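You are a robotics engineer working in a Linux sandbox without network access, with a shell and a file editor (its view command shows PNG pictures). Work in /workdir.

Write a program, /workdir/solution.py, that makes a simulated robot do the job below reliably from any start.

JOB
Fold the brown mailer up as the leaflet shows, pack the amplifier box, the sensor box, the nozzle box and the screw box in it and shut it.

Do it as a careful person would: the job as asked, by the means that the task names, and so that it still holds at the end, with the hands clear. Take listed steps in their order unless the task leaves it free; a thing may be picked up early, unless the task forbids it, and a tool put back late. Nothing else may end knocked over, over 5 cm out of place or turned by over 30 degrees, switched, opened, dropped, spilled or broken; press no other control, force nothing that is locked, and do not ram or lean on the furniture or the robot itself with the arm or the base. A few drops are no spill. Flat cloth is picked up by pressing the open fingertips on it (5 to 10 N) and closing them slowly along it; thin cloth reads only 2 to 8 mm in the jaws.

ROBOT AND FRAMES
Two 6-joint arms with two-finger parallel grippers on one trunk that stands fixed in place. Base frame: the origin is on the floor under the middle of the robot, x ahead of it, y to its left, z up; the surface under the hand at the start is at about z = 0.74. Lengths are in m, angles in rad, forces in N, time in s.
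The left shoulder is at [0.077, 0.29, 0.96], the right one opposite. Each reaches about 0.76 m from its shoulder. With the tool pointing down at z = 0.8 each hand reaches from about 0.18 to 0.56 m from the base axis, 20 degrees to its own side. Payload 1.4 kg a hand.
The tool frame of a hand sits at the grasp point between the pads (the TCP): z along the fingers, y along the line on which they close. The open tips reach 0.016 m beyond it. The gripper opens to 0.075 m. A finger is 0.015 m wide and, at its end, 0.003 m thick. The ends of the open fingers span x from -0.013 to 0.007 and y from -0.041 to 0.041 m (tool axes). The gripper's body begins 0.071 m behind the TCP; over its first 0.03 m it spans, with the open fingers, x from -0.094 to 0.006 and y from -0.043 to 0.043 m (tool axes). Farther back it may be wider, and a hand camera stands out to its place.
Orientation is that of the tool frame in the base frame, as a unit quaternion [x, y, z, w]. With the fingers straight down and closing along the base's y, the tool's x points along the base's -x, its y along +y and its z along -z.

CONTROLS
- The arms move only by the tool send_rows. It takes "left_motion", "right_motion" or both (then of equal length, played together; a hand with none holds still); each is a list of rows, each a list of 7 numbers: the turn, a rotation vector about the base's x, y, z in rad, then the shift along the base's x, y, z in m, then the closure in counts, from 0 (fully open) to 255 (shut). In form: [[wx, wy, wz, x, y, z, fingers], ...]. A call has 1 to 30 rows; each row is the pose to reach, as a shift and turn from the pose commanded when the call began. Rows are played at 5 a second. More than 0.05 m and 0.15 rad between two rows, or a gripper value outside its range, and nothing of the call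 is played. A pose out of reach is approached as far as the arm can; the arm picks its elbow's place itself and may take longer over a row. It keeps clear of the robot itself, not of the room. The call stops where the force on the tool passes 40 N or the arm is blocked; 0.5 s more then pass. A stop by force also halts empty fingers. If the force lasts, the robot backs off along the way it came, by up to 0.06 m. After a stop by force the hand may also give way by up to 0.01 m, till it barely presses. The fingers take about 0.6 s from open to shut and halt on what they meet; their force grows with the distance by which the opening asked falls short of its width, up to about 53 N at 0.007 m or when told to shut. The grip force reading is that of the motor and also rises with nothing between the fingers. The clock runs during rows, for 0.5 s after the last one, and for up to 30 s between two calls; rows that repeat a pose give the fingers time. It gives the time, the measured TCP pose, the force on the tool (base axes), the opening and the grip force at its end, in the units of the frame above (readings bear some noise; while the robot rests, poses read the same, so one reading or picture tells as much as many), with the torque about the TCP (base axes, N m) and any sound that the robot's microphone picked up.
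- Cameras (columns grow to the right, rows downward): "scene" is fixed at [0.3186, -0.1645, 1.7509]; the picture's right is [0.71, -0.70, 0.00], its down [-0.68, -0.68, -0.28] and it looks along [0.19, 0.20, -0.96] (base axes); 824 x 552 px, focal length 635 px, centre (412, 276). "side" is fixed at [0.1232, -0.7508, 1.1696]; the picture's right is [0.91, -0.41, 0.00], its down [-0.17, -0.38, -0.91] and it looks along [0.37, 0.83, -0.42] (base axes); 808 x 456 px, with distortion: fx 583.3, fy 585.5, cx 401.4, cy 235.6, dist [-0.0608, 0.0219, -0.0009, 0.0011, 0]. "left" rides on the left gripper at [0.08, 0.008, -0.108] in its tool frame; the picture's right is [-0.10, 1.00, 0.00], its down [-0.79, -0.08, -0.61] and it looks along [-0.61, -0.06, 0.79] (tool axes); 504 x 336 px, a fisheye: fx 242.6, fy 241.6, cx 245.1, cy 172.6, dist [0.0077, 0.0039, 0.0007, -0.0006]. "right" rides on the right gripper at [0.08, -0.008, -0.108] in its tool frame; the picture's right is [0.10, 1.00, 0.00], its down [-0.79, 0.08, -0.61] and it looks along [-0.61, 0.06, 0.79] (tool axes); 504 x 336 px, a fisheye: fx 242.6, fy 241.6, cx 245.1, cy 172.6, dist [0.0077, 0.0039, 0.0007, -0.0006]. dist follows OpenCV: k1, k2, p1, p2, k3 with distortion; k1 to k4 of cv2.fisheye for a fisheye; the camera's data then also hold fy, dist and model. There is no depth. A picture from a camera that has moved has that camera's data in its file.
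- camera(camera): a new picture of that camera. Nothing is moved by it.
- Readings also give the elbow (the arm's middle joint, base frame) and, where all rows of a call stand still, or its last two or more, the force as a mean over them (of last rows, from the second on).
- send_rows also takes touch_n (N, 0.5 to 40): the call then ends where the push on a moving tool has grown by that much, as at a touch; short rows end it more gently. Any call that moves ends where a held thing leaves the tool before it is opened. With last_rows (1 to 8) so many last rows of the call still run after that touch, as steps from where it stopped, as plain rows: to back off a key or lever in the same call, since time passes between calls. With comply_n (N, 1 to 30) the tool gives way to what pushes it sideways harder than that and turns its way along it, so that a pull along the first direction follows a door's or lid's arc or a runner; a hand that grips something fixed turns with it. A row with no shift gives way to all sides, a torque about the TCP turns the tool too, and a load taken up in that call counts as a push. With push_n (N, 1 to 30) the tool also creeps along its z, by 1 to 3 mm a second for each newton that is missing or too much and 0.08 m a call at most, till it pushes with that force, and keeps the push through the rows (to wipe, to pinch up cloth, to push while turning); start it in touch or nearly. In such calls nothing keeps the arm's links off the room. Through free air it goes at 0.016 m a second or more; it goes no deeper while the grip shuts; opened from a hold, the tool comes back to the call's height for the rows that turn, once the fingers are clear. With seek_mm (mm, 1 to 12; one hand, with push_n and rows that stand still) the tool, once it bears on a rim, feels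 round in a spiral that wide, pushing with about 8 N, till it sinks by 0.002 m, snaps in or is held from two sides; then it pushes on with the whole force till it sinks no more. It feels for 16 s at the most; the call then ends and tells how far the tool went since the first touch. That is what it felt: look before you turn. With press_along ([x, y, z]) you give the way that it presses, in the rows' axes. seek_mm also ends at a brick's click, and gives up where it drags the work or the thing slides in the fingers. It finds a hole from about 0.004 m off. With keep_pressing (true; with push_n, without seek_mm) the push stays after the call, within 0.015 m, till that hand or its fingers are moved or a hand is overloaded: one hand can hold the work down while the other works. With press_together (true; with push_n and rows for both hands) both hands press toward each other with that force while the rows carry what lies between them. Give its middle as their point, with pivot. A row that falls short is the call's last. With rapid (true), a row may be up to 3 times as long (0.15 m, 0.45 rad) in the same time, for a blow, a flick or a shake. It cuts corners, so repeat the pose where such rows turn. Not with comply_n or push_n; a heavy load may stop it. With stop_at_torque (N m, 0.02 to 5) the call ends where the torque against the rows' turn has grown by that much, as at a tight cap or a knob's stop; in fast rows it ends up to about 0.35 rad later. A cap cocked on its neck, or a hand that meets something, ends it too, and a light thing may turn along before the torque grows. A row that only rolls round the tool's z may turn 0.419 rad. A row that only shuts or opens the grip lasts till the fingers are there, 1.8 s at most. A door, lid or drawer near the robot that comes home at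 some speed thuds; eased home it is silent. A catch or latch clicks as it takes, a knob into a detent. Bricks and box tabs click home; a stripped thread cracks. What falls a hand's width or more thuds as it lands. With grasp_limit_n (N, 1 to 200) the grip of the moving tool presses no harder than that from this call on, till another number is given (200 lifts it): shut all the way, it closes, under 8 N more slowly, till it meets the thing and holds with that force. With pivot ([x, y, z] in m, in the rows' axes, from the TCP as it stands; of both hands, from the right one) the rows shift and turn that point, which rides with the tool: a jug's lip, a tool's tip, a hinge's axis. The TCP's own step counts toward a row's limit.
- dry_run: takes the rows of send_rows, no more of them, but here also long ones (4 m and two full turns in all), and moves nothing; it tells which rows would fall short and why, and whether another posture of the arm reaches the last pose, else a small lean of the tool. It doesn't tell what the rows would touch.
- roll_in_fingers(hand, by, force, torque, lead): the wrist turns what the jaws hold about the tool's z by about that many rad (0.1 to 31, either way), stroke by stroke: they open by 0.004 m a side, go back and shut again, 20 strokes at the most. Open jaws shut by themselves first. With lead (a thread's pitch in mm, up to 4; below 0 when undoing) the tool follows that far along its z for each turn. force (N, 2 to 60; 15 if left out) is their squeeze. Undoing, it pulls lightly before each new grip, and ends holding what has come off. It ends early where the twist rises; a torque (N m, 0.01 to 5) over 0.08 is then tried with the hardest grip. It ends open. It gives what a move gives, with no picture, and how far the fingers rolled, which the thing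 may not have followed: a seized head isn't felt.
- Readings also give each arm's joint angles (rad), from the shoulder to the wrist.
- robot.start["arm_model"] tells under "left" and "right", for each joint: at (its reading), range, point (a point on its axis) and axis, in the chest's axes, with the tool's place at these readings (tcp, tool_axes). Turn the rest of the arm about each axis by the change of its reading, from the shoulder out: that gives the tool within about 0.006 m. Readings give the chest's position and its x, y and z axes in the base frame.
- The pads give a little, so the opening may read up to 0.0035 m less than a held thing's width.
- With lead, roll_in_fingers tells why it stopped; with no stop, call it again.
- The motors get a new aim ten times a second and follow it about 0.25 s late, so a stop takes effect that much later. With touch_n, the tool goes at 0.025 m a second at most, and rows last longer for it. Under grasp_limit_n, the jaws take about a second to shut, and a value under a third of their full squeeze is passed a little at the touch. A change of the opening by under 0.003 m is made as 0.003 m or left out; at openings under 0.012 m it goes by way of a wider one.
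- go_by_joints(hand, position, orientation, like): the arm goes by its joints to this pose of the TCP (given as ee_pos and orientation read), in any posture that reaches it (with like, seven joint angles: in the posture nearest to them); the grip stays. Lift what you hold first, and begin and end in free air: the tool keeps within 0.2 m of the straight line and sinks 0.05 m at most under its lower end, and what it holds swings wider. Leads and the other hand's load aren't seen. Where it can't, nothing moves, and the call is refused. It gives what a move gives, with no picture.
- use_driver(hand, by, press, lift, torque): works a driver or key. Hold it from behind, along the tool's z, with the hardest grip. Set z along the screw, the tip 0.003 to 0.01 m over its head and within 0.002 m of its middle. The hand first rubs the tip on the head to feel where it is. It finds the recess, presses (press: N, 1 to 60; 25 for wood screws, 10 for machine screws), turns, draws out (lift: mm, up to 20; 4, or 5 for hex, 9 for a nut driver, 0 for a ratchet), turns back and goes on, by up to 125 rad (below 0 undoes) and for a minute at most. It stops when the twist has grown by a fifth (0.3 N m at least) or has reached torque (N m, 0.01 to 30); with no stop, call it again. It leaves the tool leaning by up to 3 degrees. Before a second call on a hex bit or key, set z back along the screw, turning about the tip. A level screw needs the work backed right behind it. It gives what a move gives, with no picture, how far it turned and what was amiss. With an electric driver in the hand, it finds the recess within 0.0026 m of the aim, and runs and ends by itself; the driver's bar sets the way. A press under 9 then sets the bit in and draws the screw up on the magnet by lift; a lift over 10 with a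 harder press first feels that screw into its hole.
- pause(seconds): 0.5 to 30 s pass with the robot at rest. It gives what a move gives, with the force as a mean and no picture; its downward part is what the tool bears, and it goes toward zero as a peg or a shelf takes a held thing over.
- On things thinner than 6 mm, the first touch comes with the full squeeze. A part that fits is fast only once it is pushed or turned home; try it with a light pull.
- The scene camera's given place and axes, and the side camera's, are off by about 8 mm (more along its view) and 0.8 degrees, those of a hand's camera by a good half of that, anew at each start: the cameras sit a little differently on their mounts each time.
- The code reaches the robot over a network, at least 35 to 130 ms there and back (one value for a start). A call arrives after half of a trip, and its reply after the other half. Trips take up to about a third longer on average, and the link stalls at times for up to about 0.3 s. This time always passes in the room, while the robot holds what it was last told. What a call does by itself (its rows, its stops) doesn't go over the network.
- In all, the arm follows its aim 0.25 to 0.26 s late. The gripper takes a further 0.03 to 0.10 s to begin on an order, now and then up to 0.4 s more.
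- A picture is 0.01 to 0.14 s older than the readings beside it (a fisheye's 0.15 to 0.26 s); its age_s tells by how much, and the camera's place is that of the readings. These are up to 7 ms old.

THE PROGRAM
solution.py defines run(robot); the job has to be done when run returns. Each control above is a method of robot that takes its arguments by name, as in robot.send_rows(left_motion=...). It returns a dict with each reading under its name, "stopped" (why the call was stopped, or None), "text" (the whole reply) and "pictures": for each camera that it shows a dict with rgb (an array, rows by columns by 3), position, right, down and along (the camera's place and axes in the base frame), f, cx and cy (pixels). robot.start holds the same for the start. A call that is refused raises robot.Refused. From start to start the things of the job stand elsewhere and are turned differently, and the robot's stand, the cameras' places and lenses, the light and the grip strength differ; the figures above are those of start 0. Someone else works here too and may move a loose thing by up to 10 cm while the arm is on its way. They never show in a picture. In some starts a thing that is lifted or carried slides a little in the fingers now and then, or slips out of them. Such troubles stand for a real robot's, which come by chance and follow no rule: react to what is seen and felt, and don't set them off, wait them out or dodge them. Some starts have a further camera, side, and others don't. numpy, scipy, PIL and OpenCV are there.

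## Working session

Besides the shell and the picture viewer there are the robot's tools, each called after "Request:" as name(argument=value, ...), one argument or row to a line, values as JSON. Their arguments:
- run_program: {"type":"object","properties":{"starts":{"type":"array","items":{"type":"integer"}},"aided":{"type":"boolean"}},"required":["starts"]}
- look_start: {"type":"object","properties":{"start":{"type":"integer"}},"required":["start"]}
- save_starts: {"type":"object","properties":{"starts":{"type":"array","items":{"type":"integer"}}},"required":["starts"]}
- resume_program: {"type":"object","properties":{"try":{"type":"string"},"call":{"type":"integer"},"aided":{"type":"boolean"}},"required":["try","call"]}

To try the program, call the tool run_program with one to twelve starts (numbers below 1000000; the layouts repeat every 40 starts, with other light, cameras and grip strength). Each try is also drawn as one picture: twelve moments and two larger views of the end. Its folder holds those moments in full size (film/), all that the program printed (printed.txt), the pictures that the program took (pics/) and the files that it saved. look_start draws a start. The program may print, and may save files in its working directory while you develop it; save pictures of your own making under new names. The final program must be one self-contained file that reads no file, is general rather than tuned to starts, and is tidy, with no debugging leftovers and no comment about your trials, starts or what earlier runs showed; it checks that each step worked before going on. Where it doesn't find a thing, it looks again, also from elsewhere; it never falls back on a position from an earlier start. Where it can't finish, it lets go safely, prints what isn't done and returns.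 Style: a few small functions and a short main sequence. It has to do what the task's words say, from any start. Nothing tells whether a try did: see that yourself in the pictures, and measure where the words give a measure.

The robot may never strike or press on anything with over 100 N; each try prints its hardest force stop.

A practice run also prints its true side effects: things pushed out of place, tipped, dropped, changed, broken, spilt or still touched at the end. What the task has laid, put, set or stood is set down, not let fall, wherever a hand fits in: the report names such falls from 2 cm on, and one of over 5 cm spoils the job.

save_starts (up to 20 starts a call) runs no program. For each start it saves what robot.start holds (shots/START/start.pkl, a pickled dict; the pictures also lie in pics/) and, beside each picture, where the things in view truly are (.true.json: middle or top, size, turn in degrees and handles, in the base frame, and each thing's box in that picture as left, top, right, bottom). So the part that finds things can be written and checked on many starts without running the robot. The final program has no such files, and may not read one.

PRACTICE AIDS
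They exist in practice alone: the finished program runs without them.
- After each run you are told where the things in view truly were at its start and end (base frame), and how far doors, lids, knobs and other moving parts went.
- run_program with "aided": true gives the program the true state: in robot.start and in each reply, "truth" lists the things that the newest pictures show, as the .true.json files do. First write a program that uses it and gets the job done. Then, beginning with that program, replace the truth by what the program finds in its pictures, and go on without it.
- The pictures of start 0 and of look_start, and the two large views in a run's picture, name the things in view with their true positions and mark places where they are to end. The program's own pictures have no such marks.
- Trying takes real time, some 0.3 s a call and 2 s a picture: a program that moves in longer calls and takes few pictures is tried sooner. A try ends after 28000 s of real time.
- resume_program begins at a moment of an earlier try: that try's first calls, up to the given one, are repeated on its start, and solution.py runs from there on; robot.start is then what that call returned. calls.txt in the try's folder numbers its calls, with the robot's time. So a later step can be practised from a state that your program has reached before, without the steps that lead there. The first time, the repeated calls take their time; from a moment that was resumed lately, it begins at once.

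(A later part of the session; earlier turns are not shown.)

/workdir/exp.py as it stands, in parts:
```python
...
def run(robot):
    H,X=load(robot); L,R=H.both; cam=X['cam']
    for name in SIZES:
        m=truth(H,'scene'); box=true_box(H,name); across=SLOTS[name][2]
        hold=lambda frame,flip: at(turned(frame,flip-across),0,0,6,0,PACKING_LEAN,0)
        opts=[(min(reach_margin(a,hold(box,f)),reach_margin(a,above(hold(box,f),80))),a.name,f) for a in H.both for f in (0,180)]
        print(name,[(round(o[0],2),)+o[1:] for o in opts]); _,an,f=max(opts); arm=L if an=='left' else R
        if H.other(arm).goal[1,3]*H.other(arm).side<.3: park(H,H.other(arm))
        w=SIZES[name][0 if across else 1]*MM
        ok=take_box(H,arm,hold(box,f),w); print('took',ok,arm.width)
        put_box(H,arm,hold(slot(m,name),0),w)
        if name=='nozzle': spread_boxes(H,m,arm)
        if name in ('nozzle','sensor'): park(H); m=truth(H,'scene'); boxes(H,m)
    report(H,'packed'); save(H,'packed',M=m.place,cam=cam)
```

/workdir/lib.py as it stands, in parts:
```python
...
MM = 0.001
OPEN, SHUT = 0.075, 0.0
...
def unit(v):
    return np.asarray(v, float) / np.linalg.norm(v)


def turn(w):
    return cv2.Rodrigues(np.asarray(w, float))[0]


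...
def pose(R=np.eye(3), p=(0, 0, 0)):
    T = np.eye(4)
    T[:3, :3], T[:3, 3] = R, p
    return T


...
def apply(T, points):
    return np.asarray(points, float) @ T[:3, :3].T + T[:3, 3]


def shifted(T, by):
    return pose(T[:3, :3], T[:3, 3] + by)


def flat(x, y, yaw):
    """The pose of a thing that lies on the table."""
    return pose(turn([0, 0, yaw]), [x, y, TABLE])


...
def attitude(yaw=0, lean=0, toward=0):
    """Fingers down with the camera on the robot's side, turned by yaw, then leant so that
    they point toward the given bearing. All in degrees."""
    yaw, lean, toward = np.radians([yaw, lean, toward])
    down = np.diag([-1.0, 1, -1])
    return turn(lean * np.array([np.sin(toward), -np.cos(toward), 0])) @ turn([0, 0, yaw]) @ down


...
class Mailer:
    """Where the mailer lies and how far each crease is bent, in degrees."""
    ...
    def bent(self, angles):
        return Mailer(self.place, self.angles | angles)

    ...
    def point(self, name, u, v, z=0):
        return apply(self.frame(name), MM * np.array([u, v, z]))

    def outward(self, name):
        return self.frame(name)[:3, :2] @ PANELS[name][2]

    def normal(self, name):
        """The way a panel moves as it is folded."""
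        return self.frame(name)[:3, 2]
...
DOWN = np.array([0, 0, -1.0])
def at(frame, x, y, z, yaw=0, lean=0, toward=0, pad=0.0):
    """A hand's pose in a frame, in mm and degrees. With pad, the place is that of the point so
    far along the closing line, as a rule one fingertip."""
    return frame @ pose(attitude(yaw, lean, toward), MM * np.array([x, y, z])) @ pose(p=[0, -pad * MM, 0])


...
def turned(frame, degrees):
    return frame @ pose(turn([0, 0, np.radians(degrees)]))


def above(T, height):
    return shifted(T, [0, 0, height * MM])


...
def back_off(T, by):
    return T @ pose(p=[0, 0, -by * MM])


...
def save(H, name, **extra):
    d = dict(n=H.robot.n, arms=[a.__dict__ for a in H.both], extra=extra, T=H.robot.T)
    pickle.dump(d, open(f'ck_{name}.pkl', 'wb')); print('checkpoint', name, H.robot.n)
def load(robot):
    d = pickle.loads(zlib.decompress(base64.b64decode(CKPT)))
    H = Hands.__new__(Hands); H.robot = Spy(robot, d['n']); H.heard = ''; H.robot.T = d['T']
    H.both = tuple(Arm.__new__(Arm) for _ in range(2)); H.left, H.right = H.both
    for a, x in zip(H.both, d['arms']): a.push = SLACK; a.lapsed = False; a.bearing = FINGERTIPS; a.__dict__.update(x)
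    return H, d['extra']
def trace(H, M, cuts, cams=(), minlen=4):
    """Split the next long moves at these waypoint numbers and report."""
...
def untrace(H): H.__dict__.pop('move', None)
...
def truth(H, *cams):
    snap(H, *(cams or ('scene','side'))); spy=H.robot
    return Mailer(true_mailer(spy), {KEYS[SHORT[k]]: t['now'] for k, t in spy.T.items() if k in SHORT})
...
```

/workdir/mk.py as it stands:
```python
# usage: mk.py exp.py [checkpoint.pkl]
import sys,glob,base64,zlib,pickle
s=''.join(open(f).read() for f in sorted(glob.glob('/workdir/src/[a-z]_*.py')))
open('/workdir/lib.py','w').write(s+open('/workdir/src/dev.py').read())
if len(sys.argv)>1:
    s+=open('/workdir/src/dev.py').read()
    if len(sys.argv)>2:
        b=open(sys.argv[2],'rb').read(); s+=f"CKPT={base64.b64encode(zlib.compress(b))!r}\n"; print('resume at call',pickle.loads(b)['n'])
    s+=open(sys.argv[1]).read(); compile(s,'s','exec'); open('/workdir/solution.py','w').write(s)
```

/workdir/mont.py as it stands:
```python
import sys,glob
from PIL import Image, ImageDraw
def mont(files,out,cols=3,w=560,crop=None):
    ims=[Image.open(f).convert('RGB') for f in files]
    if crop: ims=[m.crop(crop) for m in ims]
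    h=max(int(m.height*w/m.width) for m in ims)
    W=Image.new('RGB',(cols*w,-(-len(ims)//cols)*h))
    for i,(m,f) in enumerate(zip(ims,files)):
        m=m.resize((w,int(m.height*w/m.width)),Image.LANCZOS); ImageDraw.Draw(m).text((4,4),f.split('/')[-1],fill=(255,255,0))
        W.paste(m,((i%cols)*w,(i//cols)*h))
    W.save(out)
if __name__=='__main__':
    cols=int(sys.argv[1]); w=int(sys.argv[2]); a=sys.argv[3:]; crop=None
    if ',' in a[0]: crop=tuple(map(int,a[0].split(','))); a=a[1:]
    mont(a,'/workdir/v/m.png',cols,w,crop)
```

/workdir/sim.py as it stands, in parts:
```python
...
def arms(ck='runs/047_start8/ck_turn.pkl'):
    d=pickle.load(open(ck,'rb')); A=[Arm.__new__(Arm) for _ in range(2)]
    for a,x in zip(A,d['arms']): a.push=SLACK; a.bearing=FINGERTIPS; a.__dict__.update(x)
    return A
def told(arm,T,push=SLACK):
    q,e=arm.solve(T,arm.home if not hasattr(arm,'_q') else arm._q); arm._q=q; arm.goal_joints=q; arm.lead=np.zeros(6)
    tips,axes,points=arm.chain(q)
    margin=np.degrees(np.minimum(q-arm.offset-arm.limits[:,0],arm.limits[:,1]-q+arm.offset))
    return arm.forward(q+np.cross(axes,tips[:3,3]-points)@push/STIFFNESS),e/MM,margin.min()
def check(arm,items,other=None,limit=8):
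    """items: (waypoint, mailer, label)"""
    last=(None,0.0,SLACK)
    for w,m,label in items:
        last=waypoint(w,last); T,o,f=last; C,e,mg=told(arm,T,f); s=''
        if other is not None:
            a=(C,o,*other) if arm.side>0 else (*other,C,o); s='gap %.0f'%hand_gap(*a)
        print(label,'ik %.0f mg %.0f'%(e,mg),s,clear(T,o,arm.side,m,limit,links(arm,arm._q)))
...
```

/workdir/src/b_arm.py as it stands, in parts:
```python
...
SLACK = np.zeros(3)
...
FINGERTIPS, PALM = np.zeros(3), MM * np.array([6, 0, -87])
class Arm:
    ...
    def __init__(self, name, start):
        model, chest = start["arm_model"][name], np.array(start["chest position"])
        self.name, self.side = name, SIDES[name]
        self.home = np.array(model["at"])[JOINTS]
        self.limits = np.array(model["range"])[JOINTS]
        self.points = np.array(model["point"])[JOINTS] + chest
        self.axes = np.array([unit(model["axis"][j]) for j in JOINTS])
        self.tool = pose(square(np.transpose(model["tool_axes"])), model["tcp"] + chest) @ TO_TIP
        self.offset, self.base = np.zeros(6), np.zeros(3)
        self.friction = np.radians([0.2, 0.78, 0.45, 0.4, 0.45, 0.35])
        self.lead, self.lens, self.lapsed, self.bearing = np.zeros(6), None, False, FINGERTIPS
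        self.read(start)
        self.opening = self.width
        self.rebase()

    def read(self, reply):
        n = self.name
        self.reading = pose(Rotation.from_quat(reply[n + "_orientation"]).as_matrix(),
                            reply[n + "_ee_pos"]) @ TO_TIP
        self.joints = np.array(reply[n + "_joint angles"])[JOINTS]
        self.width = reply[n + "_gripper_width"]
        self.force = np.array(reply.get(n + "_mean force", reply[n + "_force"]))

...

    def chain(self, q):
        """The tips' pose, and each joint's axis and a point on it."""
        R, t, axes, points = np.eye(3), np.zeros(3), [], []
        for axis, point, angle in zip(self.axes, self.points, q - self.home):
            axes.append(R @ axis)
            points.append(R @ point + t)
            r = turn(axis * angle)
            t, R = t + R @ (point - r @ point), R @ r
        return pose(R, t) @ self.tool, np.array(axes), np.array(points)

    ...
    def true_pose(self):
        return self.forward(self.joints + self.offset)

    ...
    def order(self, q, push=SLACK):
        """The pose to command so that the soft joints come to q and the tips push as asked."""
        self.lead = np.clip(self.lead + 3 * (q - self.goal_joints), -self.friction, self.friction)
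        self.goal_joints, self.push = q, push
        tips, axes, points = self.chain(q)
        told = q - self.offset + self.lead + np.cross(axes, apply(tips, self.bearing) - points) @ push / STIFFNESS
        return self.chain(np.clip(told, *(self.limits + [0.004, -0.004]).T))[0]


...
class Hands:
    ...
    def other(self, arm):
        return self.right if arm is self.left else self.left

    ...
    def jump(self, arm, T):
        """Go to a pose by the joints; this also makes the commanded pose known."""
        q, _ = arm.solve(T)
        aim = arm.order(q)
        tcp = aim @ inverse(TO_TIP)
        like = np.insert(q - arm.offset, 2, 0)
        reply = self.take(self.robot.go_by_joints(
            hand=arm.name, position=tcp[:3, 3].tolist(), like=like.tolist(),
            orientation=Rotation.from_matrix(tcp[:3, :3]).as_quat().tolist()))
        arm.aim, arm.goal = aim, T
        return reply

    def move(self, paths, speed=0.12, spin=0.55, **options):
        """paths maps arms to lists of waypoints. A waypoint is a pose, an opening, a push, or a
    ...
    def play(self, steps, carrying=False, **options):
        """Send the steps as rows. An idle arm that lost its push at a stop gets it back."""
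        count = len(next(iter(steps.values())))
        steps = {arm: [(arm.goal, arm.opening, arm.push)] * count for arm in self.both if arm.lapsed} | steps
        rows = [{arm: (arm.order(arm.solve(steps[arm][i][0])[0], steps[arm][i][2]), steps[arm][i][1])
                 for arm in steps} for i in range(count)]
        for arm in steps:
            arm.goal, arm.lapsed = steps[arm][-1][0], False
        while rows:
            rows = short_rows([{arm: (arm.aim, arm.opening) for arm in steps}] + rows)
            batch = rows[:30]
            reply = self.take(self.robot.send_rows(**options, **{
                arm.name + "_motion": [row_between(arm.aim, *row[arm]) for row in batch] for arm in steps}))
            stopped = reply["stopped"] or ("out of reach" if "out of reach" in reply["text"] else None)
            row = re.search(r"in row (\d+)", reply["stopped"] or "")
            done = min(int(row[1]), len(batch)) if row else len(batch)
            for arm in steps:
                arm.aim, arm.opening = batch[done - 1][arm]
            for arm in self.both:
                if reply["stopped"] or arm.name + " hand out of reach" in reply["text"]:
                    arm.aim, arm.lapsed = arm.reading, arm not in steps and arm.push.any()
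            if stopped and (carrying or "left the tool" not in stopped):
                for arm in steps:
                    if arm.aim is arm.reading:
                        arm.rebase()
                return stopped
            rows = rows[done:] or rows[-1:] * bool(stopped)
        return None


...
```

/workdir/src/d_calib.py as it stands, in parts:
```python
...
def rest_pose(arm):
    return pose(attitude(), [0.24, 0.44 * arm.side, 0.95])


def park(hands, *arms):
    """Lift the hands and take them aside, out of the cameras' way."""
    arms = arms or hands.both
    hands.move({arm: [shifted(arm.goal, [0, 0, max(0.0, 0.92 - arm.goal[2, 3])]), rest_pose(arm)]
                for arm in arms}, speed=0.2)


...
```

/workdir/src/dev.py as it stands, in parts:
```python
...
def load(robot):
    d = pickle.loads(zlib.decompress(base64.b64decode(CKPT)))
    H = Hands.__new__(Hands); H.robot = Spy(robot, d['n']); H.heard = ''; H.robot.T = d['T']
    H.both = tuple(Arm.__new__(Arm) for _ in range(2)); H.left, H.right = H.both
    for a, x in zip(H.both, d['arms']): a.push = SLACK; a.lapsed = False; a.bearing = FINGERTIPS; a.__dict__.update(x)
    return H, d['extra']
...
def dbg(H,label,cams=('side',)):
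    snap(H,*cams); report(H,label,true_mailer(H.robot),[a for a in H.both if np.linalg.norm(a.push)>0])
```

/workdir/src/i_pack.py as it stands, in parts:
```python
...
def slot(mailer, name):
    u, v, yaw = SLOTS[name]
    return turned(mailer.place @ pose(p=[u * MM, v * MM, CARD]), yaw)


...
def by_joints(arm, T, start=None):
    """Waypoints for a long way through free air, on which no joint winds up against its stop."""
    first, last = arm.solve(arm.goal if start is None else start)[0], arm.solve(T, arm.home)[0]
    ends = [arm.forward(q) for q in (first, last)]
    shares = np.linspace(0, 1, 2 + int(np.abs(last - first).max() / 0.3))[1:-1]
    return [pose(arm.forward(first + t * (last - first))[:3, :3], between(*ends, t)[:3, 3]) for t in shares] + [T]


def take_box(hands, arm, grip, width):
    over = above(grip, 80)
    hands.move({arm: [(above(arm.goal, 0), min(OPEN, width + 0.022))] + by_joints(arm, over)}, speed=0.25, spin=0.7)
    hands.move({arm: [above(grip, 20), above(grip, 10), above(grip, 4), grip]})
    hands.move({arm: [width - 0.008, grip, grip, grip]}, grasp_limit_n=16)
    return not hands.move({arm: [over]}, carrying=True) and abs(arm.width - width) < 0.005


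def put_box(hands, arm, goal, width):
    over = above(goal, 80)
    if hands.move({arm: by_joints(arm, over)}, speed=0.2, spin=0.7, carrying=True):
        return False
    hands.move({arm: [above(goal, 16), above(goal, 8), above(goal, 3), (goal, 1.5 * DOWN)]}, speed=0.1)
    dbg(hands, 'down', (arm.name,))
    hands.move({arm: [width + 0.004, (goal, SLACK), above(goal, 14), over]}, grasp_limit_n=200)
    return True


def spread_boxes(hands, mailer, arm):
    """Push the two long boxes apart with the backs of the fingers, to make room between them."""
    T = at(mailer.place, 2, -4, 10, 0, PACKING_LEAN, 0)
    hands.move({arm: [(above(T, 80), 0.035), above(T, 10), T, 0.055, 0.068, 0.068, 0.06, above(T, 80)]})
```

```bash
cd /workdir; ls runs/076_start8 runs/076_start8/film | head -50; cat runs/076_start8/printed.txt | cut -c1-260; tail -40 runs/076_start8/calls.txt | cut -c1-200
```

```text
runs/076_start8:
calls.txt
ck_packed.pkl
film
film.png
pics
printed.txt
s223_scene.jpg
s230_left.jpg
s232_scene.jpg
s240_right.jpg
s244_scene.jpg
s245_scene.jpg
s252_right.jpg
s254_scene.jpg
s262_left.jpg
s265_scene.jpg
solution.py

runs/076_start8/film:
00_465s.png
01_494s.png
02_526s.png
03_526s.png
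04_549s.png
05_566s.png
06_594s.png
07_594s.png
08_612s.png
09_612s.png
10_636s.png
11_636s.png
amplifier [(-1.0, 'left', 0), (np.float64(0.8), 'left', 180), (-1.0, 'right', 0), (-1.0, 'right', 180)]
  STOP 228 send_rows stopped in row 4 (left hand): the held thing left the tool; the commanded p
took False 0.0296
[231] down: Lfe=90 Lt=80 Li=99 Lo=90 F=89 Lbe=90 B=91 Rfe=90? Ri=86 Rt=93? Ro=90? lid=-22 Rbe=90? | ([0.422, -0.013, 0.741], -8.0, 0)
      left tip [-4.7 43.7  3.7] goal [ 2. 42.  9.] F [-0.   0.9  2.6] w 29.6 g 0.0 rot 1.2
nozzle [(-1.0, 'left', 0), (-1.0, 'left', 180), (-1.0, 'right', 0), (np.float64(0.77), 'right', 180)]
took True 0.0275
[241] down: Lfe=90? Lt=80? Li=99 Lo=90? F=89 Lbe=90? B=91 Rfe=90 Ri=86 Rt=93 Ro=90 lid=-23 Rbe=90? | ([0.404, 0.079, 0.746], -9.0, 5)
      right tip [  29.9 -137.4    6.3] goal [  35. -134.    9.] F [0.9 0.7 3.1] w 27.5 g 15.0 rot 1.1
    amplifier [-27.1 314.9   9. ] yaw -1 0 0
    nozzle [  26.6 -148.     9. ] yaw 3 0 0
    screw [  48.4 -403.1    9. ] yaw 5 0 0
    sensor [-110.6  238.8    9. ] yaw -51 0 0
screw [(-1.0, 'left', 0), (-1.0, 'left', 180), (np.float64(0.37), 'right', 0), (np.float64(0.31), 'right', 180)]
  STOP 250 send_rows stopped in row 4 (right hand): the held thing left the tool; the commanded 
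took False 0.0384
[253] down: Lfe=90 Lt=80 Li=99 Lo=90 F=89 Lbe=90? B=90 Rfe=90? Ri=86 Rt=93 Ro=90 lid=-24 Rbe=90? | ([0.409, 0.076, 0.741], -6.0, 0)
      right tip [-22.3  -8.4   4.7] goal [-19.  -4.   9.] F [1.5 2.6 2.9] w 38.4 g 0.2 rot 1.2
sensor [(np.float64(0.37), 'left', 0), (-1.0, 'left', 180), (-1.0, 'right', 0), (-1.0, 'right', 180)]
took True 0.055
[263] down: Lfe=90? Lt=80 Li=99 Lo=90 F=89 Lbe=90? B=90 Rfe=90? Ri=86 Rt=93 Ro=90 lid=-24 Rbe=90? | ([0.41, 0.078, 0.741], -6.0, 0)
      left tip [17.5 -1.6  5.7] goal [24. -4.  9.] F [-1.4  0.5  4.6] w 55.2 g 13.9 rot 1.3
    amplifier [-27.8 312.8   9. ] yaw -1 0 0
    nozzle [  25.8 -150.1    9. ] yaw 3 0 0
    screw [  45.5 -404.5    9. ] yaw 5 0 0
    sensor [21.5 -3.8 12. ] yaw 89 0 0
[266] packed: Lfe=90? Lt=80 Li=99 Lo=90 F=89 Lbe=90? B=90? Rfe=90? Ri=86? Rt=93? Ro=90? lid=-24? Rbe=90? | ([0.41, 0.078, 0.741], -6.0, 0)
checkpoint packed 266
227 556.7 s send_rows
228 558.6 s send_rows
229 561.6 s send_rows
230 563.6 s send_rows
231 563.6 s camera
232 565.6 s send_rows
233 565.7 s camera
234 569.8 s send_rows
235 572.8 s send_rows
236 574.6 s send_rows
237 577.5 s send_rows
238 578.9 s send_rows
239 581.9 s send_rows
240 583.9 s send_rows
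241 583.9 s camera
242 586.3 s send_rows
243 590.3 s send_rows
244 594.0 s send_rows
245 594.0 s camera
246 594.1 s camera
247 598.6 s send_rows
248 600.4 s send_rows
249 603.3 s send_rows
250 605.1 s send_rows
251 608.1 s send_rows
252 610.1 s send_rows
253 610.1 s camera
254 612.1 s send_rows
255 612.2 s camera
256 616.3 s send_rows
257 619.3 s send_rows
258 621.1 s send_rows
259 623.8 s send_rows
260 625.2 s send_rows
261 627.8 s send_rows
262 629.7 s send_rows
263 629.8 s camera
264 632.4 s send_rows
265 636.0 s send_rows
266 636.1 s camera
```

```bash
cd /workdir; python3 mont.py 3 560 runs/076_start8/s223_scene.jpg runs/076_start8/s230_left.jpg runs/076_start8/s232_scene.jpg runs/076_start8/s240_right.jpg runs/076_start8/s252_right.jpg runs/076_start8/s262_left.jpg
```

```text
(no output)
```

View /workdir/v/m.png

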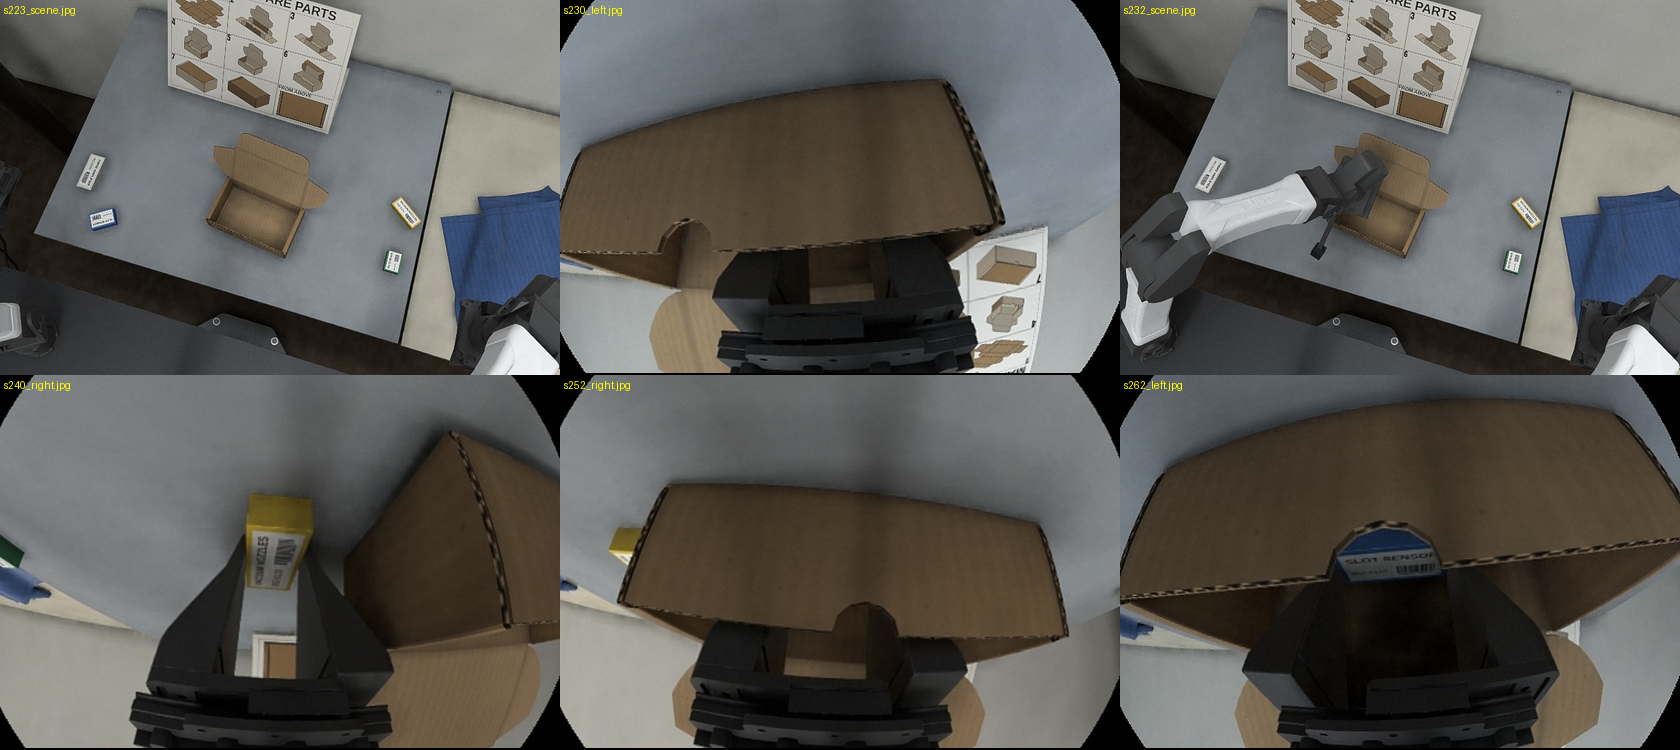

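```bash
cd /workdir; python3 - <<'E'
import re
s=open('src/i_pack.py').read()
a=s.index('def take_box'); b=s.index('def spread_boxes')
s=s[:a]+'''def take_box(hands, arm, grip, width):
    over = above(grip, 80)
    hands.move({arm: [(arm.goal, min(OPEN, width + 0.03))] + by_joints(arm, over) + [above(grip, 30)]}, speed=0.2, spin=0.7)
    res(hands, arm, 'over')
    arm.trim_up()
    hands.move({arm: [above(grip, 20), above(grip, 10), above(grip, 4), grip]})
    res(hands, arm, 'at')
    hands.move({arm: [SHUT, grip, grip, grip]}, grasp_limit_n=22)
    res(hands, arm, 'shut')
    return not hands.move({arm: [over]}, carrying=True) and abs(arm.width - width) < 0.005


def put_box(hands, arm, goal, width, via=()):
    over, path, last = above(goal, 80), [], arm.goal
    for T in (*via, over):
        path, last = path + by_joints(arm, T, last), T
    if hands.move({arm: path + [above(goal, 30)]}, speed=0.2, spin=0.7, carrying=True):
        return False
    res(hands, arm, 'over')
    arm.trim_up()
    hands.move({arm: [above(goal, 16), above(goal, 8), above(goal, 3), (goal, 1.5 * DOWN)]}, speed=0.1)
    res(hands, arm, 'down')
    arm.opening = arm.width - 0.002
    hands.move({arm: [width + 0.005, (goal, SLACK), above(goal, 14), over]}, grasp_limit_n=200)
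    return True


'''+s[b:]
open('src/i_pack.py','w').write(s)
s=open('src/b_arm.py').read()
s=s.replace("""        self.lead, self.lens, self.lapsed, self.bearing = np.zeros(6), None, False, FINGERTIPS
""","""        self.trim, self.lens, self.lapsed, self.bearing = np.zeros(6), None, False, FINGERTIPS
""")
s=s.replace("""    def chain(self, q):""","""    def trim_up(self):
        \"\"\"From now on, make up for what the joints miss their goal by. For use in free air.\"\"\"
        self.trim = np.clip(self.trim + self.goal_joints - self.offset - self.joints, -0.03, 0.03)

    def chain(self, q):""")
s=s.replace("told = q - self.offset + self.lead + np.cross","told = q - self.offset + self.lead + self.trim + np.cross")
open('src/b_arm.py','w').write(s)
s=open('src/dev.py').read()
s=s.replace("a.push = SLACK; a.lapsed = False;","a.push = SLACK; a.lapsed = False; a.trim = np.zeros(6);")
s+='''def res(H,a,label):
    print('   ',H.robot.n,a.name,label,'miss',(a.true_pose()[:3,3]-a.goal[:3,3])/MM,'dq',np.round(np.degrees(a.goal_joints-a.offset-a.joints),2).tolist(),'lead',np.round(np.degrees(a.lead),1).tolist(),'w %.1f g %.1f'%(a.width/MM,H.robot.last[a.name+'_finger_force']))
'''
open('src/dev.py','w').write(s)
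s=open('sim.py').read()
s=s.replace("a.push=SLACK; a.bearing","a.push=SLACK; a.trim=np.zeros(6); a.bearing")
open('sim.py','w').write(s)
s=open('exp.py').read()
s=s.replace("at(turned(frame,flip-across),0,0,6,","at(turned(frame,flip-across),0,0,3.5,")
s=s.replace("put_box(H,arm,hold(slot(m,name),0),w)","g=hold(slot(m,name),0); put_box(H,arm,g,w,[pose(g[:3,:3],apply(m.place,[-.015,.23*arm.side,.1]))])")
s=s.replace("print(name,[(round(o[0],2),)+o[1:] for o in opts]); ","")
open('exp.py','w').write(s)
E
python3 mk.py exp.py runs/075_start8/ck_box.pkl
```

```text
resume at call 223
```

Request:
resume_program(
  try="075_start8",
  call=223,
  aided=true,
)

```text
start 8: the program ran to its end; ended at 639 s after 39 calls; force stops 0; side effects: none; picture: runs/077_start8/film.png
truly, at the start (base frame, m): brown mailer middle [0.401, 0.007, 0.741], turned -88.0 degrees; amplifier box middle [0.462, 0.265, 0.749], turned 133.0 degrees; brown mailer inside top [0.405, 0.007, 0.743], turned -88.0 degrees; sensor box middle [0.324, 0.325, 0.749], turned 123.0 degrees; nozzle box middle [0.532, -0.334, 0.749], turned -128.0 degrees; screw box middle [0.513, -0.239, 0.749], turned -66.0 degrees; brown mailer left front ear middle [0.315, 0.118, 0.741], turned to -0.0 degrees (shut 90.0, open 0.0); brown mailer left wall top middle [0.396, 0.162, 0.741], turned to 0.0 degrees (shut 90.0, open 0.0); brown mailer left inner wall middle [0.395, 0.194, 0.741], turned to 0.0 degrees (shut 90.0, open 0.0); brown mailer left outer wall middle [0.397, 0.13, 0.741], turned to -0.0 degrees (shut 90.0, open 0.0); brown mailer front wall middle [0.318, 0.005, 0.741], turned to 0.0 degrees (shut 90.0, open 0.0); brown mailer left back ear middle [0.479, 0.123,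 0.741], turned to 0.0 degrees (shut 90.0, open 0.0); brown mailer back wall middle [0.484, 0.01, 0.741], turned to -0.0 degrees (shut 90.0, open 0.0); blue t-shirt middle [0.478, -0.602, 0.73], its own corners (two of the hem, then the upper outer ends) [[0.555, -0.418, 0.722], [0.627, -0.493, 0.722], [0.454, -0.602, 0.733], [0.508, -0.618, 0.729]], the middle of its top edge [0.684, -0.715, 0.732], 29% lying open; brown mailer right front ear middle [0.322, -0.109, 0.741], turned to -0.0 degrees (shut 90.0, open 0.0); brown mailer left lid wing middle [0.562, 0.115, 0.741], turned to 0.0 degrees (shut 90.0, open 0.0)
truly, at the end (base frame, m): brown mailer middle [0.418, -0.013, 0.741], turned -98.0 degrees; amplifier box middle [0.424, 0.041, 0.752], turned 171.0 degrees; brown mailer inside top [0.422, -0.014, 0.743], turned -98.0 degrees; sensor box middle [0.439, -0.02, 0.752], turned 82.0 degrees; nozzle box middle [0.416, -0.07, 0.752], turned 174.0 degrees; screw box middle [0.4, -0.014, 0.752], turned 83.0 degrees; blue t-shirt middle [0.478, -0.602, 0.73], its own corners (two of the hem, then the upper outer ends) [[0.555, -0.418, 0.722], [0.627, -0.493, 0.722], [0.454, -0.602, 0.733], [0.508, -0.618, 0.729]], the middle of its top edge [0.684, -0.715, 0.732], 29% lying open; brown mailer right wall top middle [0.406, -0.103, 0.799], turned to 92.9 degrees (shut 90.0, open 0.0); brown mailer right lid wing middle [0.481, -0.126, 0.847], turned to 0.1 degrees (shut 90.0, open 0.0); spare lead coupler middle [0.238, 0.848, 0.807], turned 0.0 degrees; brown mailer right outer wall middle [0.406, -0.106, 0.771], turned to 89.5 degrees (shut 90.0, open 0.0); brown mailer right inner wall middle [0.407, -0.099, 0.771], turned to 86.4 degrees (shut 90.0, open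 0.0); spare lead coupler middle [0.178, 0.866, 0.807], turned 0.0 degrees; brown mailer left wall top middle [0.43, 0.076, 0.8], turned to 79.9 degrees (shut 90.0, open 0.0)
truly, parts that move: brown mailer left front ear turns from 90 (shut) to 0 (open) degrees: -0 at the start, -0 to -0 on the way, -0 at the end; brown mailer left wall top turns from 90 (shut) to 0 (open) degrees: 0 at the start, 0 to 79.9 on the way, 79.9 at the end; brown mailer left inner wall turns from 90 (shut) to 0 (open) degrees: 0 at the start, 0 to 99.3 on the way, 99.3 at the end; brown mailer left outer wall turns from 90 (shut) to 0 (open) degrees: -0 at the start, -0 to 89.6 on the way, 89.6 at the end; brown mailer front wall turns from 90 (shut) to 0 (open) degrees: 0 at the start, 0 to 89.8 on the way, 89.4 at the end; brown mailer left back ear turns from 90 (shut) to 0 (open) degrees: 0 at the start, 0 to 0 on the way, 0 at the end; brown mailer back wall turns from 90 (shut) to 0 (open) degrees: -0 at the start, -0 to 90.6 on the way, 90.2 at the end; brown mailer right front ear turns from 90 (shut) to 0 (open) degrees: -0 at the start, -0 to -0 on the way, -0 at the end
, -1.36, -1.4, -0.05] lead [0.2, 0.7, 0.5, -0.4, -0.4, -0.4] w 58.0 g 0.1
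    235 right at miss [-0.6  0.3 -0.5] dq [0.04, -0.08, 0.03, -0.19, 0.21, 0.46] lead [0.2, 0.7, 0.5, -0.4, -0.4, -0.4] w 58.0 g 0.1
    236 right shut miss [-1.5  0.8 -3.1] dq [0.04, -0.2, -0.48, 0.5, 0.32, 0.46] lead [0.2, 0.7, 0.5, -0.4, -0.4, -0.4] w 27.5 g 19.6
took True 0.0275
    238 right over miss [-5.7  3.2 -4.5] dq [0.69, 0.44, -1.72, 1.81, 3.53, 0.05] lead [0.2, 0.7, 0.5, -0.4, 0.4, 0.4] w 27.5 g 19.7
    239 right down miss [-5.  -1.7 -2.4] dq [-0.17, -0.12, -0.17, -0.79, 0.15, -0.12] lead [0.2, 0.7, 0.5, -0.4, 0.4, 0.4] w 27.5 g 19.8
    amplifier [-1.7 55.2 12. ] yaw -2 0 0
    nozzle [  5.  -56.8  12. ] yaw 1 0 0
    screw [  32.7 -315.4    9. ] yaw 6 0 0
    sensor [-137.5  323.7    9. ] yaw -50 0 0
    245 right over miss [ 3.8 -4.1  1.4] dq [0.72, 0.86, -1.03, 2.27, 0.03, 1.73] lead [0.2, 0.7, 0.5, -0.4, 0.4, 0.4] w 75.0 g 0.2
    246 right at miss [-1.7  0.7 -3.7] dq [-0.2, -0.22, -0.8, 1.06, -0.14, -0.33] lead [0.2, 0.7, 0.5, -0.4, 0.4, 0.4] w 75.0 g 0.0
    247 right shut miss [-3.3  0.5 -3.9] dq [-0.31, -0.22, -0.91, 0.89, -0.37, -0.21] lead [0.2, 0.7, 0.5, -0.4, 0.4, 0.4] w 45.6 g 21.1
took True 0.0456
    249 right over miss [-9.1  2.5 -5.5] dq [-0.85, -0.76, 0.31, -1.35, 0.25, -1.75] lead [0.2, 0.7, 0.5, -0.4, 0.4, 0.4] w 45.6 g 21.1
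    250 right down miss [-3.   3.1 -1.9] dq [-0.45, -0.3, 0.12, -0.11, 0.13, -0.84] lead [0.2, 0.7, 0.5, -0.4, 0.4, 0.4] w 45.6 g 20.9
    254 left over miss [-2.7  9.2 -7.5] dq [2.65, -1.49, -1.12, 2.96, 1.28, 1.81] lead [0.2, 0.8, 0.5, -0.4, 0.4, 0.3] w 75.0 g 0.1
    255 left at miss [-3.9 -0.5 -3.4] dq [0.13, -0.93, 0.73, -1.39, 0.48, 0.61] lead [0.2, 0.8, 0.5, -0.4, 0.4, 0.3] w 74.8 g 0.0
    256 left shut miss [-0.9  0.4 -3.5] dq [0.13, -1.15, 0.5, -0.08, 0.19, 0.61] lead [0.2, 0.8, 0.5, -0.4, 0.4, 0.3] w 54.8 g 18.4
took True 0.0548
    258 left over miss [-17.4  -9.5   3.4] dq [-2.28, 0.39, 0.63, -2.92, -0.51, -1.57] lead [0.2, 0.8, 0.5, -0.4, 0.4, 0.3] w 54.8 g 19.4
    259 left down miss [-1.3  2.8 -3. ] dq [0.02, -0.33, 0.01, -0.42, -0.4, -0.48] lead [0.2, 0.8, 0.5, -0.4, 0.4, 0.3] w 54.8 g 18.2
    amplifier [-1.6 54.3 12. ] yaw -1 0 0
    nozzle [  6.  -56.7  12. ] yaw 2 0 0
    screw [-17.7  -3.5  12. ] yaw -89 0 0
    sensor [21.8 -4.  12. ] yaw -90 0 0
[262] packed: Lfe=90? Lt=80 Li=99? Lo=90? F=89? Lbe=90? B=90? Rfe=90? Ri=86 Rt=93 Ro=90 lid=-26? Rbe=90? | ([0.418, -0.013, 0.741], -8.0, 0)
checkpoint packed 262
```

```bash
cd /workdir; grep -E "miss" runs/077_start8/printed.txt | cut -c1-150 | grep -v shut
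```

```text
    225 left over miss [-15.5   5.5 -16.8] dq [0.66, -2.37, -0.28, -0.89, -1.19, 2.42] lead [0.2, 0.8, 0.5, -0.4, -0.4, 0.3] w 66.4 g 0.1
    226 left at miss [-1.  -0.7 -2.5] dq [-0.14, -0.5, 0.24, -0.3, 0.01, 0.82] lead [0.2, 0.8, 0.5, -0.4, -0.4, 0.3] w 66.4 g 0.0
    229 left over miss [-11.4 -11.   -0.5] dq [-1.06, 0.08, 0.14, -0.91, 2.08, -1.02] lead [0.2, 0.8, 0.5, -0.4, 0.4, 0.3] w 35.5 g 19.3
    230 left down miss [-1.9 -1.7  4.1] dq [-0.14, 0.82, -0.38, -0.27, 0.25, -0.96] lead [0.2, 0.8, 0.5, -0.4, 0.4, 0.3] w 35.5 g 18.8
    234 right over miss [-5.7 -3.9 -3.6] dq [0.04, -0.42, 0.33, -1.36, -1.4, -0.05] lead [0.2, 0.7, 0.5, -0.4, -0.4, -0.4] w 58.0 g 0.1
    235 right at miss [-0.6  0.3 -0.5] dq [0.04, -0.08, 0.03, -0.19, 0.21, 0.46] lead [0.2, 0.7, 0.5, -0.4, -0.4, -0.4] w 58.0 g 0.1
    238 right over miss [-5.7  3.2 -4.5] dq [0.69, 0.44, -1.72, 1.81, 3.53, 0.05] lead [0.2, 0.7, 0.5, -0.4, 0.4, 0.4] w 27.5 g 19.7
    239 right down miss [-5.  -1.7 -2.4] dq [-0.17, -0.12, -0.17, -0.79, 0.15, -0.12] lead [0.2, 0.7, 0.5, -0.4, 0.4, 0.4] w 27.5 g 19.8
    245 right over miss [ 3.8 -4.1  1.4] dq [0.72, 0.86, -1.03, 2.27, 0.03, 1.73] lead [0.2, 0.7, 0.5, -0.4, 0.4, 0.4] w 75.0 g 0.2
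    246 right at miss [-1.7  0.7 -3.7] dq [-0.2, -0.22, -0.8, 1.06, -0.14, -0.33] lead [0.2, 0.7, 0.5, -0.4, 0.4, 0.4] w 75.0 g 0.0
    249 right over miss [-9.1  2.5 -5.5] dq [-0.85, -0.76, 0.31, -1.35, 0.25, -1.75] lead [0.2, 0.7, 0.5, -0.4, 0.4, 0.4] w 45.6 g 21.1
    250 right down miss [-3.   3.1 -1.9] dq [-0.45, -0.3, 0.12, -0.11, 0.13, -0.84] lead [0.2, 0.7, 0.5, -0.4, 0.4, 0.4] w 45.6 g 20.9
    254 left over miss [-2.7  9.2 -7.5] dq [2.65, -1.49, -1.12, 2.96, 1.28, 1.81] lead [0.2, 0.8, 0.5, -0.4, 0.4, 0.3] w 75.0 g 0.1
    255 left at miss [-3.9 -0.5 -3.4] dq [0.13, -0.93, 0.73, -1.39, 0.48, 0.61] lead [0.2, 0.8, 0.5, -0.4, 0.4, 0.3] w 74.8 g 0.0
    258 left over miss [-17.4  -9.5   3.4] dq [-2.28, 0.39, 0.63, -2.92, -0.51, -1.57] lead [0.2, 0.8, 0.5, -0.4, 0.4, 0.3] w 54.8 g 19.4
    259 left down miss [-1.3  2.8 -3. ] dq [0.02, -0.33, 0.01, -0.42, -0.4, -0.48] lead [0.2, 0.8, 0.5, -0.4, 0.4, 0.3] w 54.8 g 18.2
```

```bash
cd /workdir
python3 - <<'E'
s=open('src/b_arm.py').read()
s=s.replace("""        self.trim, self.lens, self.lapsed, self.bearing = np.zeros(6), None, False, FINGERTIPS
""","""        self.lens, self.lost, self.lapsed, self.bearing = None, True, False, FINGERTIPS
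""")
a=s.index("    def trim_up"); b=s.index("    def chain")
s=s[:a]+s[b:]
s=s.replace(" + self.trim + "," + ")
s=s.replace("""        arm.aim, arm.goal = aim, T
        return reply
""","""        arm.aim, arm.goal, arm.lost = aim, T, False
        return reply

    def travel(self, paths, speed=0.2, **options):
        \"\"\"Move briskly through free air. An arm whose commanded pose was lost at a stop gets it anew.\"\"\"
        stopped = self.move(paths, speed, 0.7, **options)
        for arm in paths:
            if arm.lost and not stopped:
                self.jump(arm, arm.goal)
        return stopped
""")
s=s.replace("arm.aim, arm.lapsed = arm.reading, arm not in steps and arm.push.any()","arm.aim, arm.lost, arm.lapsed = arm.reading, True, arm not in steps and arm.push.any()")
open('src/b_arm.py','w').write(s)
s=open('src/dev.py').read()
s=s.replace("a.trim = np.zeros(6);","a.lost = True;")
open('src/dev.py','w').write(s)
s=open('src/d_calib.py').read()
s=s.replace("""    hands.move({arm: [shifted(arm.goal, [0, 0, max(0.0, 0.92 - arm.goal[2, 3])]), rest_pose(arm)]
                for arm in arms}, speed=0.2)""","""    hands.travel({arm: [shifted(arm.goal, [0, 0, max(0.0, 0.92 - arm.goal[2, 3])]), rest_pose(arm)]
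                  for arm in arms})""")
open('src/d_calib.py','w').write(s)
s=open('src/i_pack.py').read()
s=s.replace("    arm.trim_up()\n","")
open('src/i_pack.py','w').write(s)
E
cat > src/j_close.py <<'E'


# ---------------------------------------------------------------- wings, flap and lid

def sideways(mailer, side, inward, forward, yaw=90):
    """The attitude of a hand that comes from one side, with its closing line across the front wall."""
    return mailer.place[:3, :3] @ turn([0, -np.radians(forward), 0]) @ attitude(-yaw * side, inward, -90 * side)


def near_finger(shape, panel, spot, R, side, opening, force):
    """A waypoint on which the finger nearer to the robot pushes a panel on."""
    return pose(R, shape.point(panel, *spot) + R[:, 1] * side * opening * MM / 2), opening * MM, force * shape.normal(panel)


def front_grip(mailer, arm):
    return pose(sideways(mailer, arm.side, 55, 0), apply(mailer.place, MM * np.array([-54, 46 * arm.side, 44])))


def hold_front(hands, mailer, arm):
    T = front_grip(mailer, arm)
    hands.travel({arm: [(above(back_off(T, 130), 60), 0.03), above(back_off(T, 20), 40)]})
    hands.move({arm: [T, SHUT, T, T, 12 * DOWN]}, speed=0.08)


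def leave_front(hands, mailer, arm):
    T = front_grip(mailer, arm)
    hands.move({arm: [SLACK, 0.025, above(back_off(T, 40), 15), above(back_off(T, 150), 40)]})


# The lid's angle and the wing's or flap's, the opening, the hand's lean inward and forward, its yaw, and the push.
WING = [(-26, -35, 0, 58, 0, 0, 0), (-22, 5, 0, 58, 0, 0, 2), (-12, 35, 0, 58, 0, 10, 5), (-10, 60, 8, 58, 0, 40, 5.5),
        (-14, 85, 40, 58, 0, 70, 5.5), (-18, 105, 48, 58, -5, 88, 5.5), (-18, 125, 36, 58, -10, 90, 4),
        (-16, 150, 20, 58, -14, 90, 1), (-15, 178, 3, 58, -15, 90, 0)]
WING_BACK = [(-18, 150, 30, 58, -14, 90, 0), (-20, 110, 60, 58, -10, 90, 0), (-20, 70, 60, 58, -5, 90, 0)]
FLAP = [(-30, 35, 60, 30, 15, 90, 0), (-5, 60, 70, 30, 12, 90, 2), (10, 72, 75, 30, 8, 90, 4), (18, 86, 75, 30, 4, 90, 6),
        (20, 100, 60, 30, 0, 90, 7), (22, 112, 47, 30, 0, 90, 6), (25, 122, 39, 30, 0, 90, 2)]


def lid_path(mailer, side, panel, spot, rows):
    return [near_finger(mailer.bent({"lid": lid, panel: angle}), panel, spot, sideways(mailer, side, *attitude_), side, opening, force)
            for lid, angle, opening, *attitude_, force in rows]


def fold_wing(hands, mailer, arm):
    side = arm.side
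    path, back = (lid_path(mailer, side, ("wing", side), (165, 118 * side), rows) for rows in (WING, WING_BACK))
    first, last = path[0][0], back[-1][0]
    hands.travel({arm: [(above(back_off(first, 120), 30), SHUT), back_off(first, 50)]})
    hands.move({arm: path}, speed=0.08)
    dbg(hands, 'flat')
    hands.move({arm: back + [back_off(last, 60), above(back_off(last, 130), 40)]})


def wrench_path(mailer, side):
    return [(pose(sideways(mailer, side, 28, max(0, lid + flap)), shape.point("flap", 232, 25 * side, 1.5)), -force * shape.normal("lid"))
            for lid, flap, force in ((mailer.angles["lid"], 0, 0), (-26, 28, 2), (-32, 55, 4), (-38, 80, 5), (-42, 104, 5), (-32, 60, 0))
            for shape in [mailer.bent({"lid": lid, "flap": flap})]]


def bend_flap(hands, mailer, arm):
    path = wrench_path(mailer, arm.side)
    first, last = path[0][0], path[-1][0]
    hands.travel({arm: [(above(back_off(first, 90), 10), OPEN), back_off(first, 60)]})
    hands.move({arm: [first, 0.03, (path[1][0], SHUT), path[1], *path[2:-1]]})
    dbg(hands, 'wrenched')
    hands.move({arm: [path[-1], 0.05, back_off(last, 70)]})


def carry_path(mailer, side):
    """Waypoints on which the jaws hold flap and lid in a V and take the flap's edge in behind the front wall."""
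    path = []
    for lid, force in ((25, 3), (40, 5), (55, 5), (64, 5), (73, 5)):
        shape = mailer.bent({"lid": lid, "flap": 122})
        ends = shape.point("flap", 253, 22 * side), shape.point("lid", 181, 22 * side)
        path.append((pose(sideways(mailer, side, 30, 0.8 * (lid - 25)), np.mean(ends, 0)),
                     force * unit(shape.outward("flap") - shape.outward("lid"))))
    return path


def shut_lid(hands, mailer, arm):
    side = arm.side
    path = lid_path(mailer, side, "flap", (253, 22 * side), FLAP)
    hands.travel({arm: [(above(path[0][0], 45), 0.06)]})
    hands.move({arm: path}, speed=0.08)
    dbg(hands, 'V')
    leave_front(hands, mailer, hands.other(arm))
    hands.move({arm: carry_path(mailer, side)}, speed=0.06)
    dbg(hands, 'in')
    hands.move({arm: press_lid_path(mailer, side)}, speed=0.05)
    dbg(hands, 'shut')
    hands.robot.pause(seconds=20)
    hands.move({arm: [SLACK, above(arm.goal, 10)]}, speed=0.03)
    park(hands)


def press_lid_path(mailer, side):
    path = []
    for lid, opening, forward, force in ((74, 48, 30, 4), (76, 60, 10, 5), (82, 60, 0, 6), (90, 60, 0, 8), (90, 60, 0, 14)):
        shape, R = mailer.bent({"lid": lid}), sideways(mailer, side, 25, forward)
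        path.append((pose(R, shape.point("lid", 181, 22 * side) - R[:, 1] * side * opening * MM / 2), opening * MM, force * shape.normal("lid")))
    return path
E
sed -i 's/a.trim=np.zeros(6); //' sim.py
cat > t.py <<'E'
from sim import *
L,R=arms('runs/077_start8/ck_packed.pkl')
A={'front':90,'back':90,'lid':-26}|{(e,s):90 for e in ('front ear','back ear','outer','top','inner') for s in (1,-1)}
for pl in (flat(.418,-.013,-.14),):
  m=Mailer(pl,A)
  C=told(L,front_grip(m,L),12*DOWN)[0]
  check(L,[((front_grip(m,L),0.003,12*DOWN),m.bent({'lid':l,'flap':f,('wing',1):95}),'hold') for l,f in ((-26,0),(18,86),(25,122))],limit=14)
  w=('wing',-1)
  check(R,[(p,m.bent({'lid':r[0],w:r[1]}),r[:2]) for p,r in zip(lid_path(m,-1,w,(165,-118),WING+WING_BACK),WING+WING_BACK)],(C,.003))
  m=m.bent({w:95,('wing',1):95})
  check(R,[((p[0],.003,p[1]),m.bent({'lid':r[0],'flap':r[1]}),r) for p,r in zip(wrench_path(m,-1),((-26,0),(-26,28),(-32,55),(-38,80),(-42,104),(-32,60)))],(C,.003))
  check(R,[(p,m.bent({'lid':r[0],'flap':r[1]}),r[:2]) for p,r in zip(lid_path(m,-1,'flap',(253,-22),FLAP),FLAP)],(C,.003))
  check(R,[((p[0],.039,p[1]),m.bent({'lid':r,'flap':122}),r) for p,r in zip(carry_path(m,-1),(25,40,55,64,73))])
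  check(R,[(p,m.bent({'lid':r,'flap':f}),r) for p,r,f in zip(press_lid_path(m,-1),(74,76,82,90,90),(103,102,97,90,90))])
E
python3 mk.py; python3 t.py
```

```text
hold ik 0 mg 37  {'F': '-0f+0', 'Lfe': '8f+1', 'Lo': '8f+1', 'Lt': '4f+1', 'Li': '4f+1'}
hold ik 0 mg 37  {'F': '-0f+0', 'flap': '-2f+3', 'Lfe': '8f+1', 'Lw': '7body', 'Lo': '8f+1', 'Lt': '4f+1', 'Li': '4f+1'}
hold ik 0 mg 37  {'F': '-0f+0', 'flap': '7body', 'Lfe': '8f+1', 'Lw': '3f+3', 'Lo': '8f+1', 'Lt': '4f+1', 'Li': '4f+1'}
(-26, -35) ik 0 mg 30 gap 132 {'Rw': '-3f+0'}
(-22, 5) ik 0 mg 30 gap 134 {'Rw': '-3f-0'}
(-12, 35) ik 0 mg 30 gap 127 {'Rw': '-2f+0'}
(-10, 60) ik 0 mg 31 gap 116 {'Rw': '-0f+0'}
(-14, 85) ik 0 mg 33 gap 92 {'lid': '6f-0', 'Rw': '-1f+0'}
(-18, 105) ik 0 mg 32 gap 82 {'lid': '2f-1', 'flap': '4f-1', 'Rw': '-2f+0'}
(-18, 125) ik 0 mg 31 gap 77 {'lid': '-3f-1', 'flap': '-4f-1', 'Rw': '-2f-1'}
(-16, 150) ik 0 mg 30 gap 74 {'lid': '-3f-1', 'flap': '-4f-3', 'Rw': '-2f-1'}
(-15, 178) ik 0 mg 30 gap 79 {'lid': '-1f-1', 'flap': '-1f-1', 'Rw': '-1f-1'}
(-18, 150) ik 0 mg 30 gap 74 {'lid': '6f-1', 'flap': '2f-2', 'Rw': '-1f+0'}
(-20, 110) ik 0 mg 30 gap 91 {'Rw': '-2f+0'}
(-20, 70) ik 0 mg 31 gap 115 {'Rw': '-2f+0'}
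(-26, 0) ik 0 mg 18 gap 55 {'lid': '7f+0', 'flap': '-2f-0'}
(-26, 28) ik 0 mg 24 gap 54 {'flap': '-0f+0'}
(-32, 55) ik 0 mg 59 gap 39 {'flap': '-0f+1'}
(-38, 80) ik 0 mg 59 gap 28 {'flap': '-0f+0'}
(-42, 104) ik 0 mg 50 gap 28 {'lid': '7f+0', 'flap': '-0f-0'}
(-32, 60) ik 0 mg 64 gap 34 {'flap': '-0f-0'}
(-30, 35) ik 0 mg 37 gap 54 {'flap': '-2f+0'}
(-5, 60) ik 0 mg 42 gap 32 {'flap': '-2f+0'}
(10, 72) ik 0 mg 45 gap 29 {'flap': '-2f+0'}
(18, 86) ik 0 mg 45 gap 27 {'flap': '-1f+0'}
(20, 100) ik 0 mg 44 gap 28 {'flap': '-1f+0'}
(22, 112) ik 0 mg 46 gap 26 {'lid': '6f-0', 'flap': '-0f+0'}
(25, 122) ik 0 mg 48 gap 26 {'lid': '2f-0', 'flap': '-0f+0'}
25 ik 0 mg 49  {'lid': '1f-0', 'flap': '1f+0'}
40 ik 0 mg 65  {'lid': '1f-0', 'flap': '1f+0'}
55 ik 0 mg 51  {'lid': '0f-0', 'flap': '1f+0'}
64 ik 0 mg 44  {'lid': '-0f-0', 'flap': '1f+0'}
73 ik 0 mg 38  {'F': '3f+0', 'lid': '-1f-0', 'flap': '1f+0'}
74 ik 0 mg 47  {'F': '-0f+0', 'lid': '0f-0', 'flap': '2f+0'}
76 ik 0 mg 61  {'lid': '0f-0'}
82 ik 0 mg 60  {'lid': '-0f-0'}
90 ik 0 mg 62  {'lid': '-0f-0'}
90 ik 0 mg 62  {'lid': '-0f-0'}
```

```bash
cd /workdir; python3 - <<'E'
s=open('src/j_close.py').read()
s=s.replace("arm.side, 55, 0), apply(mailer.place, MM * np.array([-54, 46 * arm.side, 44]))","arm.side, 57, 0), apply(mailer.place, MM * np.array([-54, 48 * arm.side, 47]))")
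s=s.replace("(10, 72, 75, 30, 8, 90, 4), (18, 86, 75, 30, 4, 90, 6)","(8, 72, 75, 30, 8, 90, 4), (14, 86, 75, 30, 4, 90, 6)").replace("(20, 100, 60","(16, 100, 60").replace("(22, 112, 47","(20, 112, 47")
s=s.replace("22 * side","30 * side").replace("25 * side, 1.5","33 * side, 1.5")
open('src/j_close.py','w').write(s)
E
cat > exp.py <<'E'
def run(robot):
    H,X=load(robot); L,R=H.both; cam=X['cam']
    park(H); m=truth(H,'scene'); m=Mailer(m.place,{'front':90,'back':90,'lid':-26})
    hold_front(H,m,L); dbg(H,'held'); res(H,L,'hold')
    trace(H,m.place,[3,5,6,7],('side',),minlen=8)
    fold_wing(H,m,R); untrace(H); dbg(H,'wing R',('side','scene'))
    leave_front(H,m,L); hold_front(H,m,R); fold_wing(H,m,L); dbg(H,'wing L',('side','scene'))
    save(H,'wings',M=m.place,cam=cam)
E
python3 mk.py exp.py runs/077_start8/ck_packed.pkl
```

```text
resume at call 262
```

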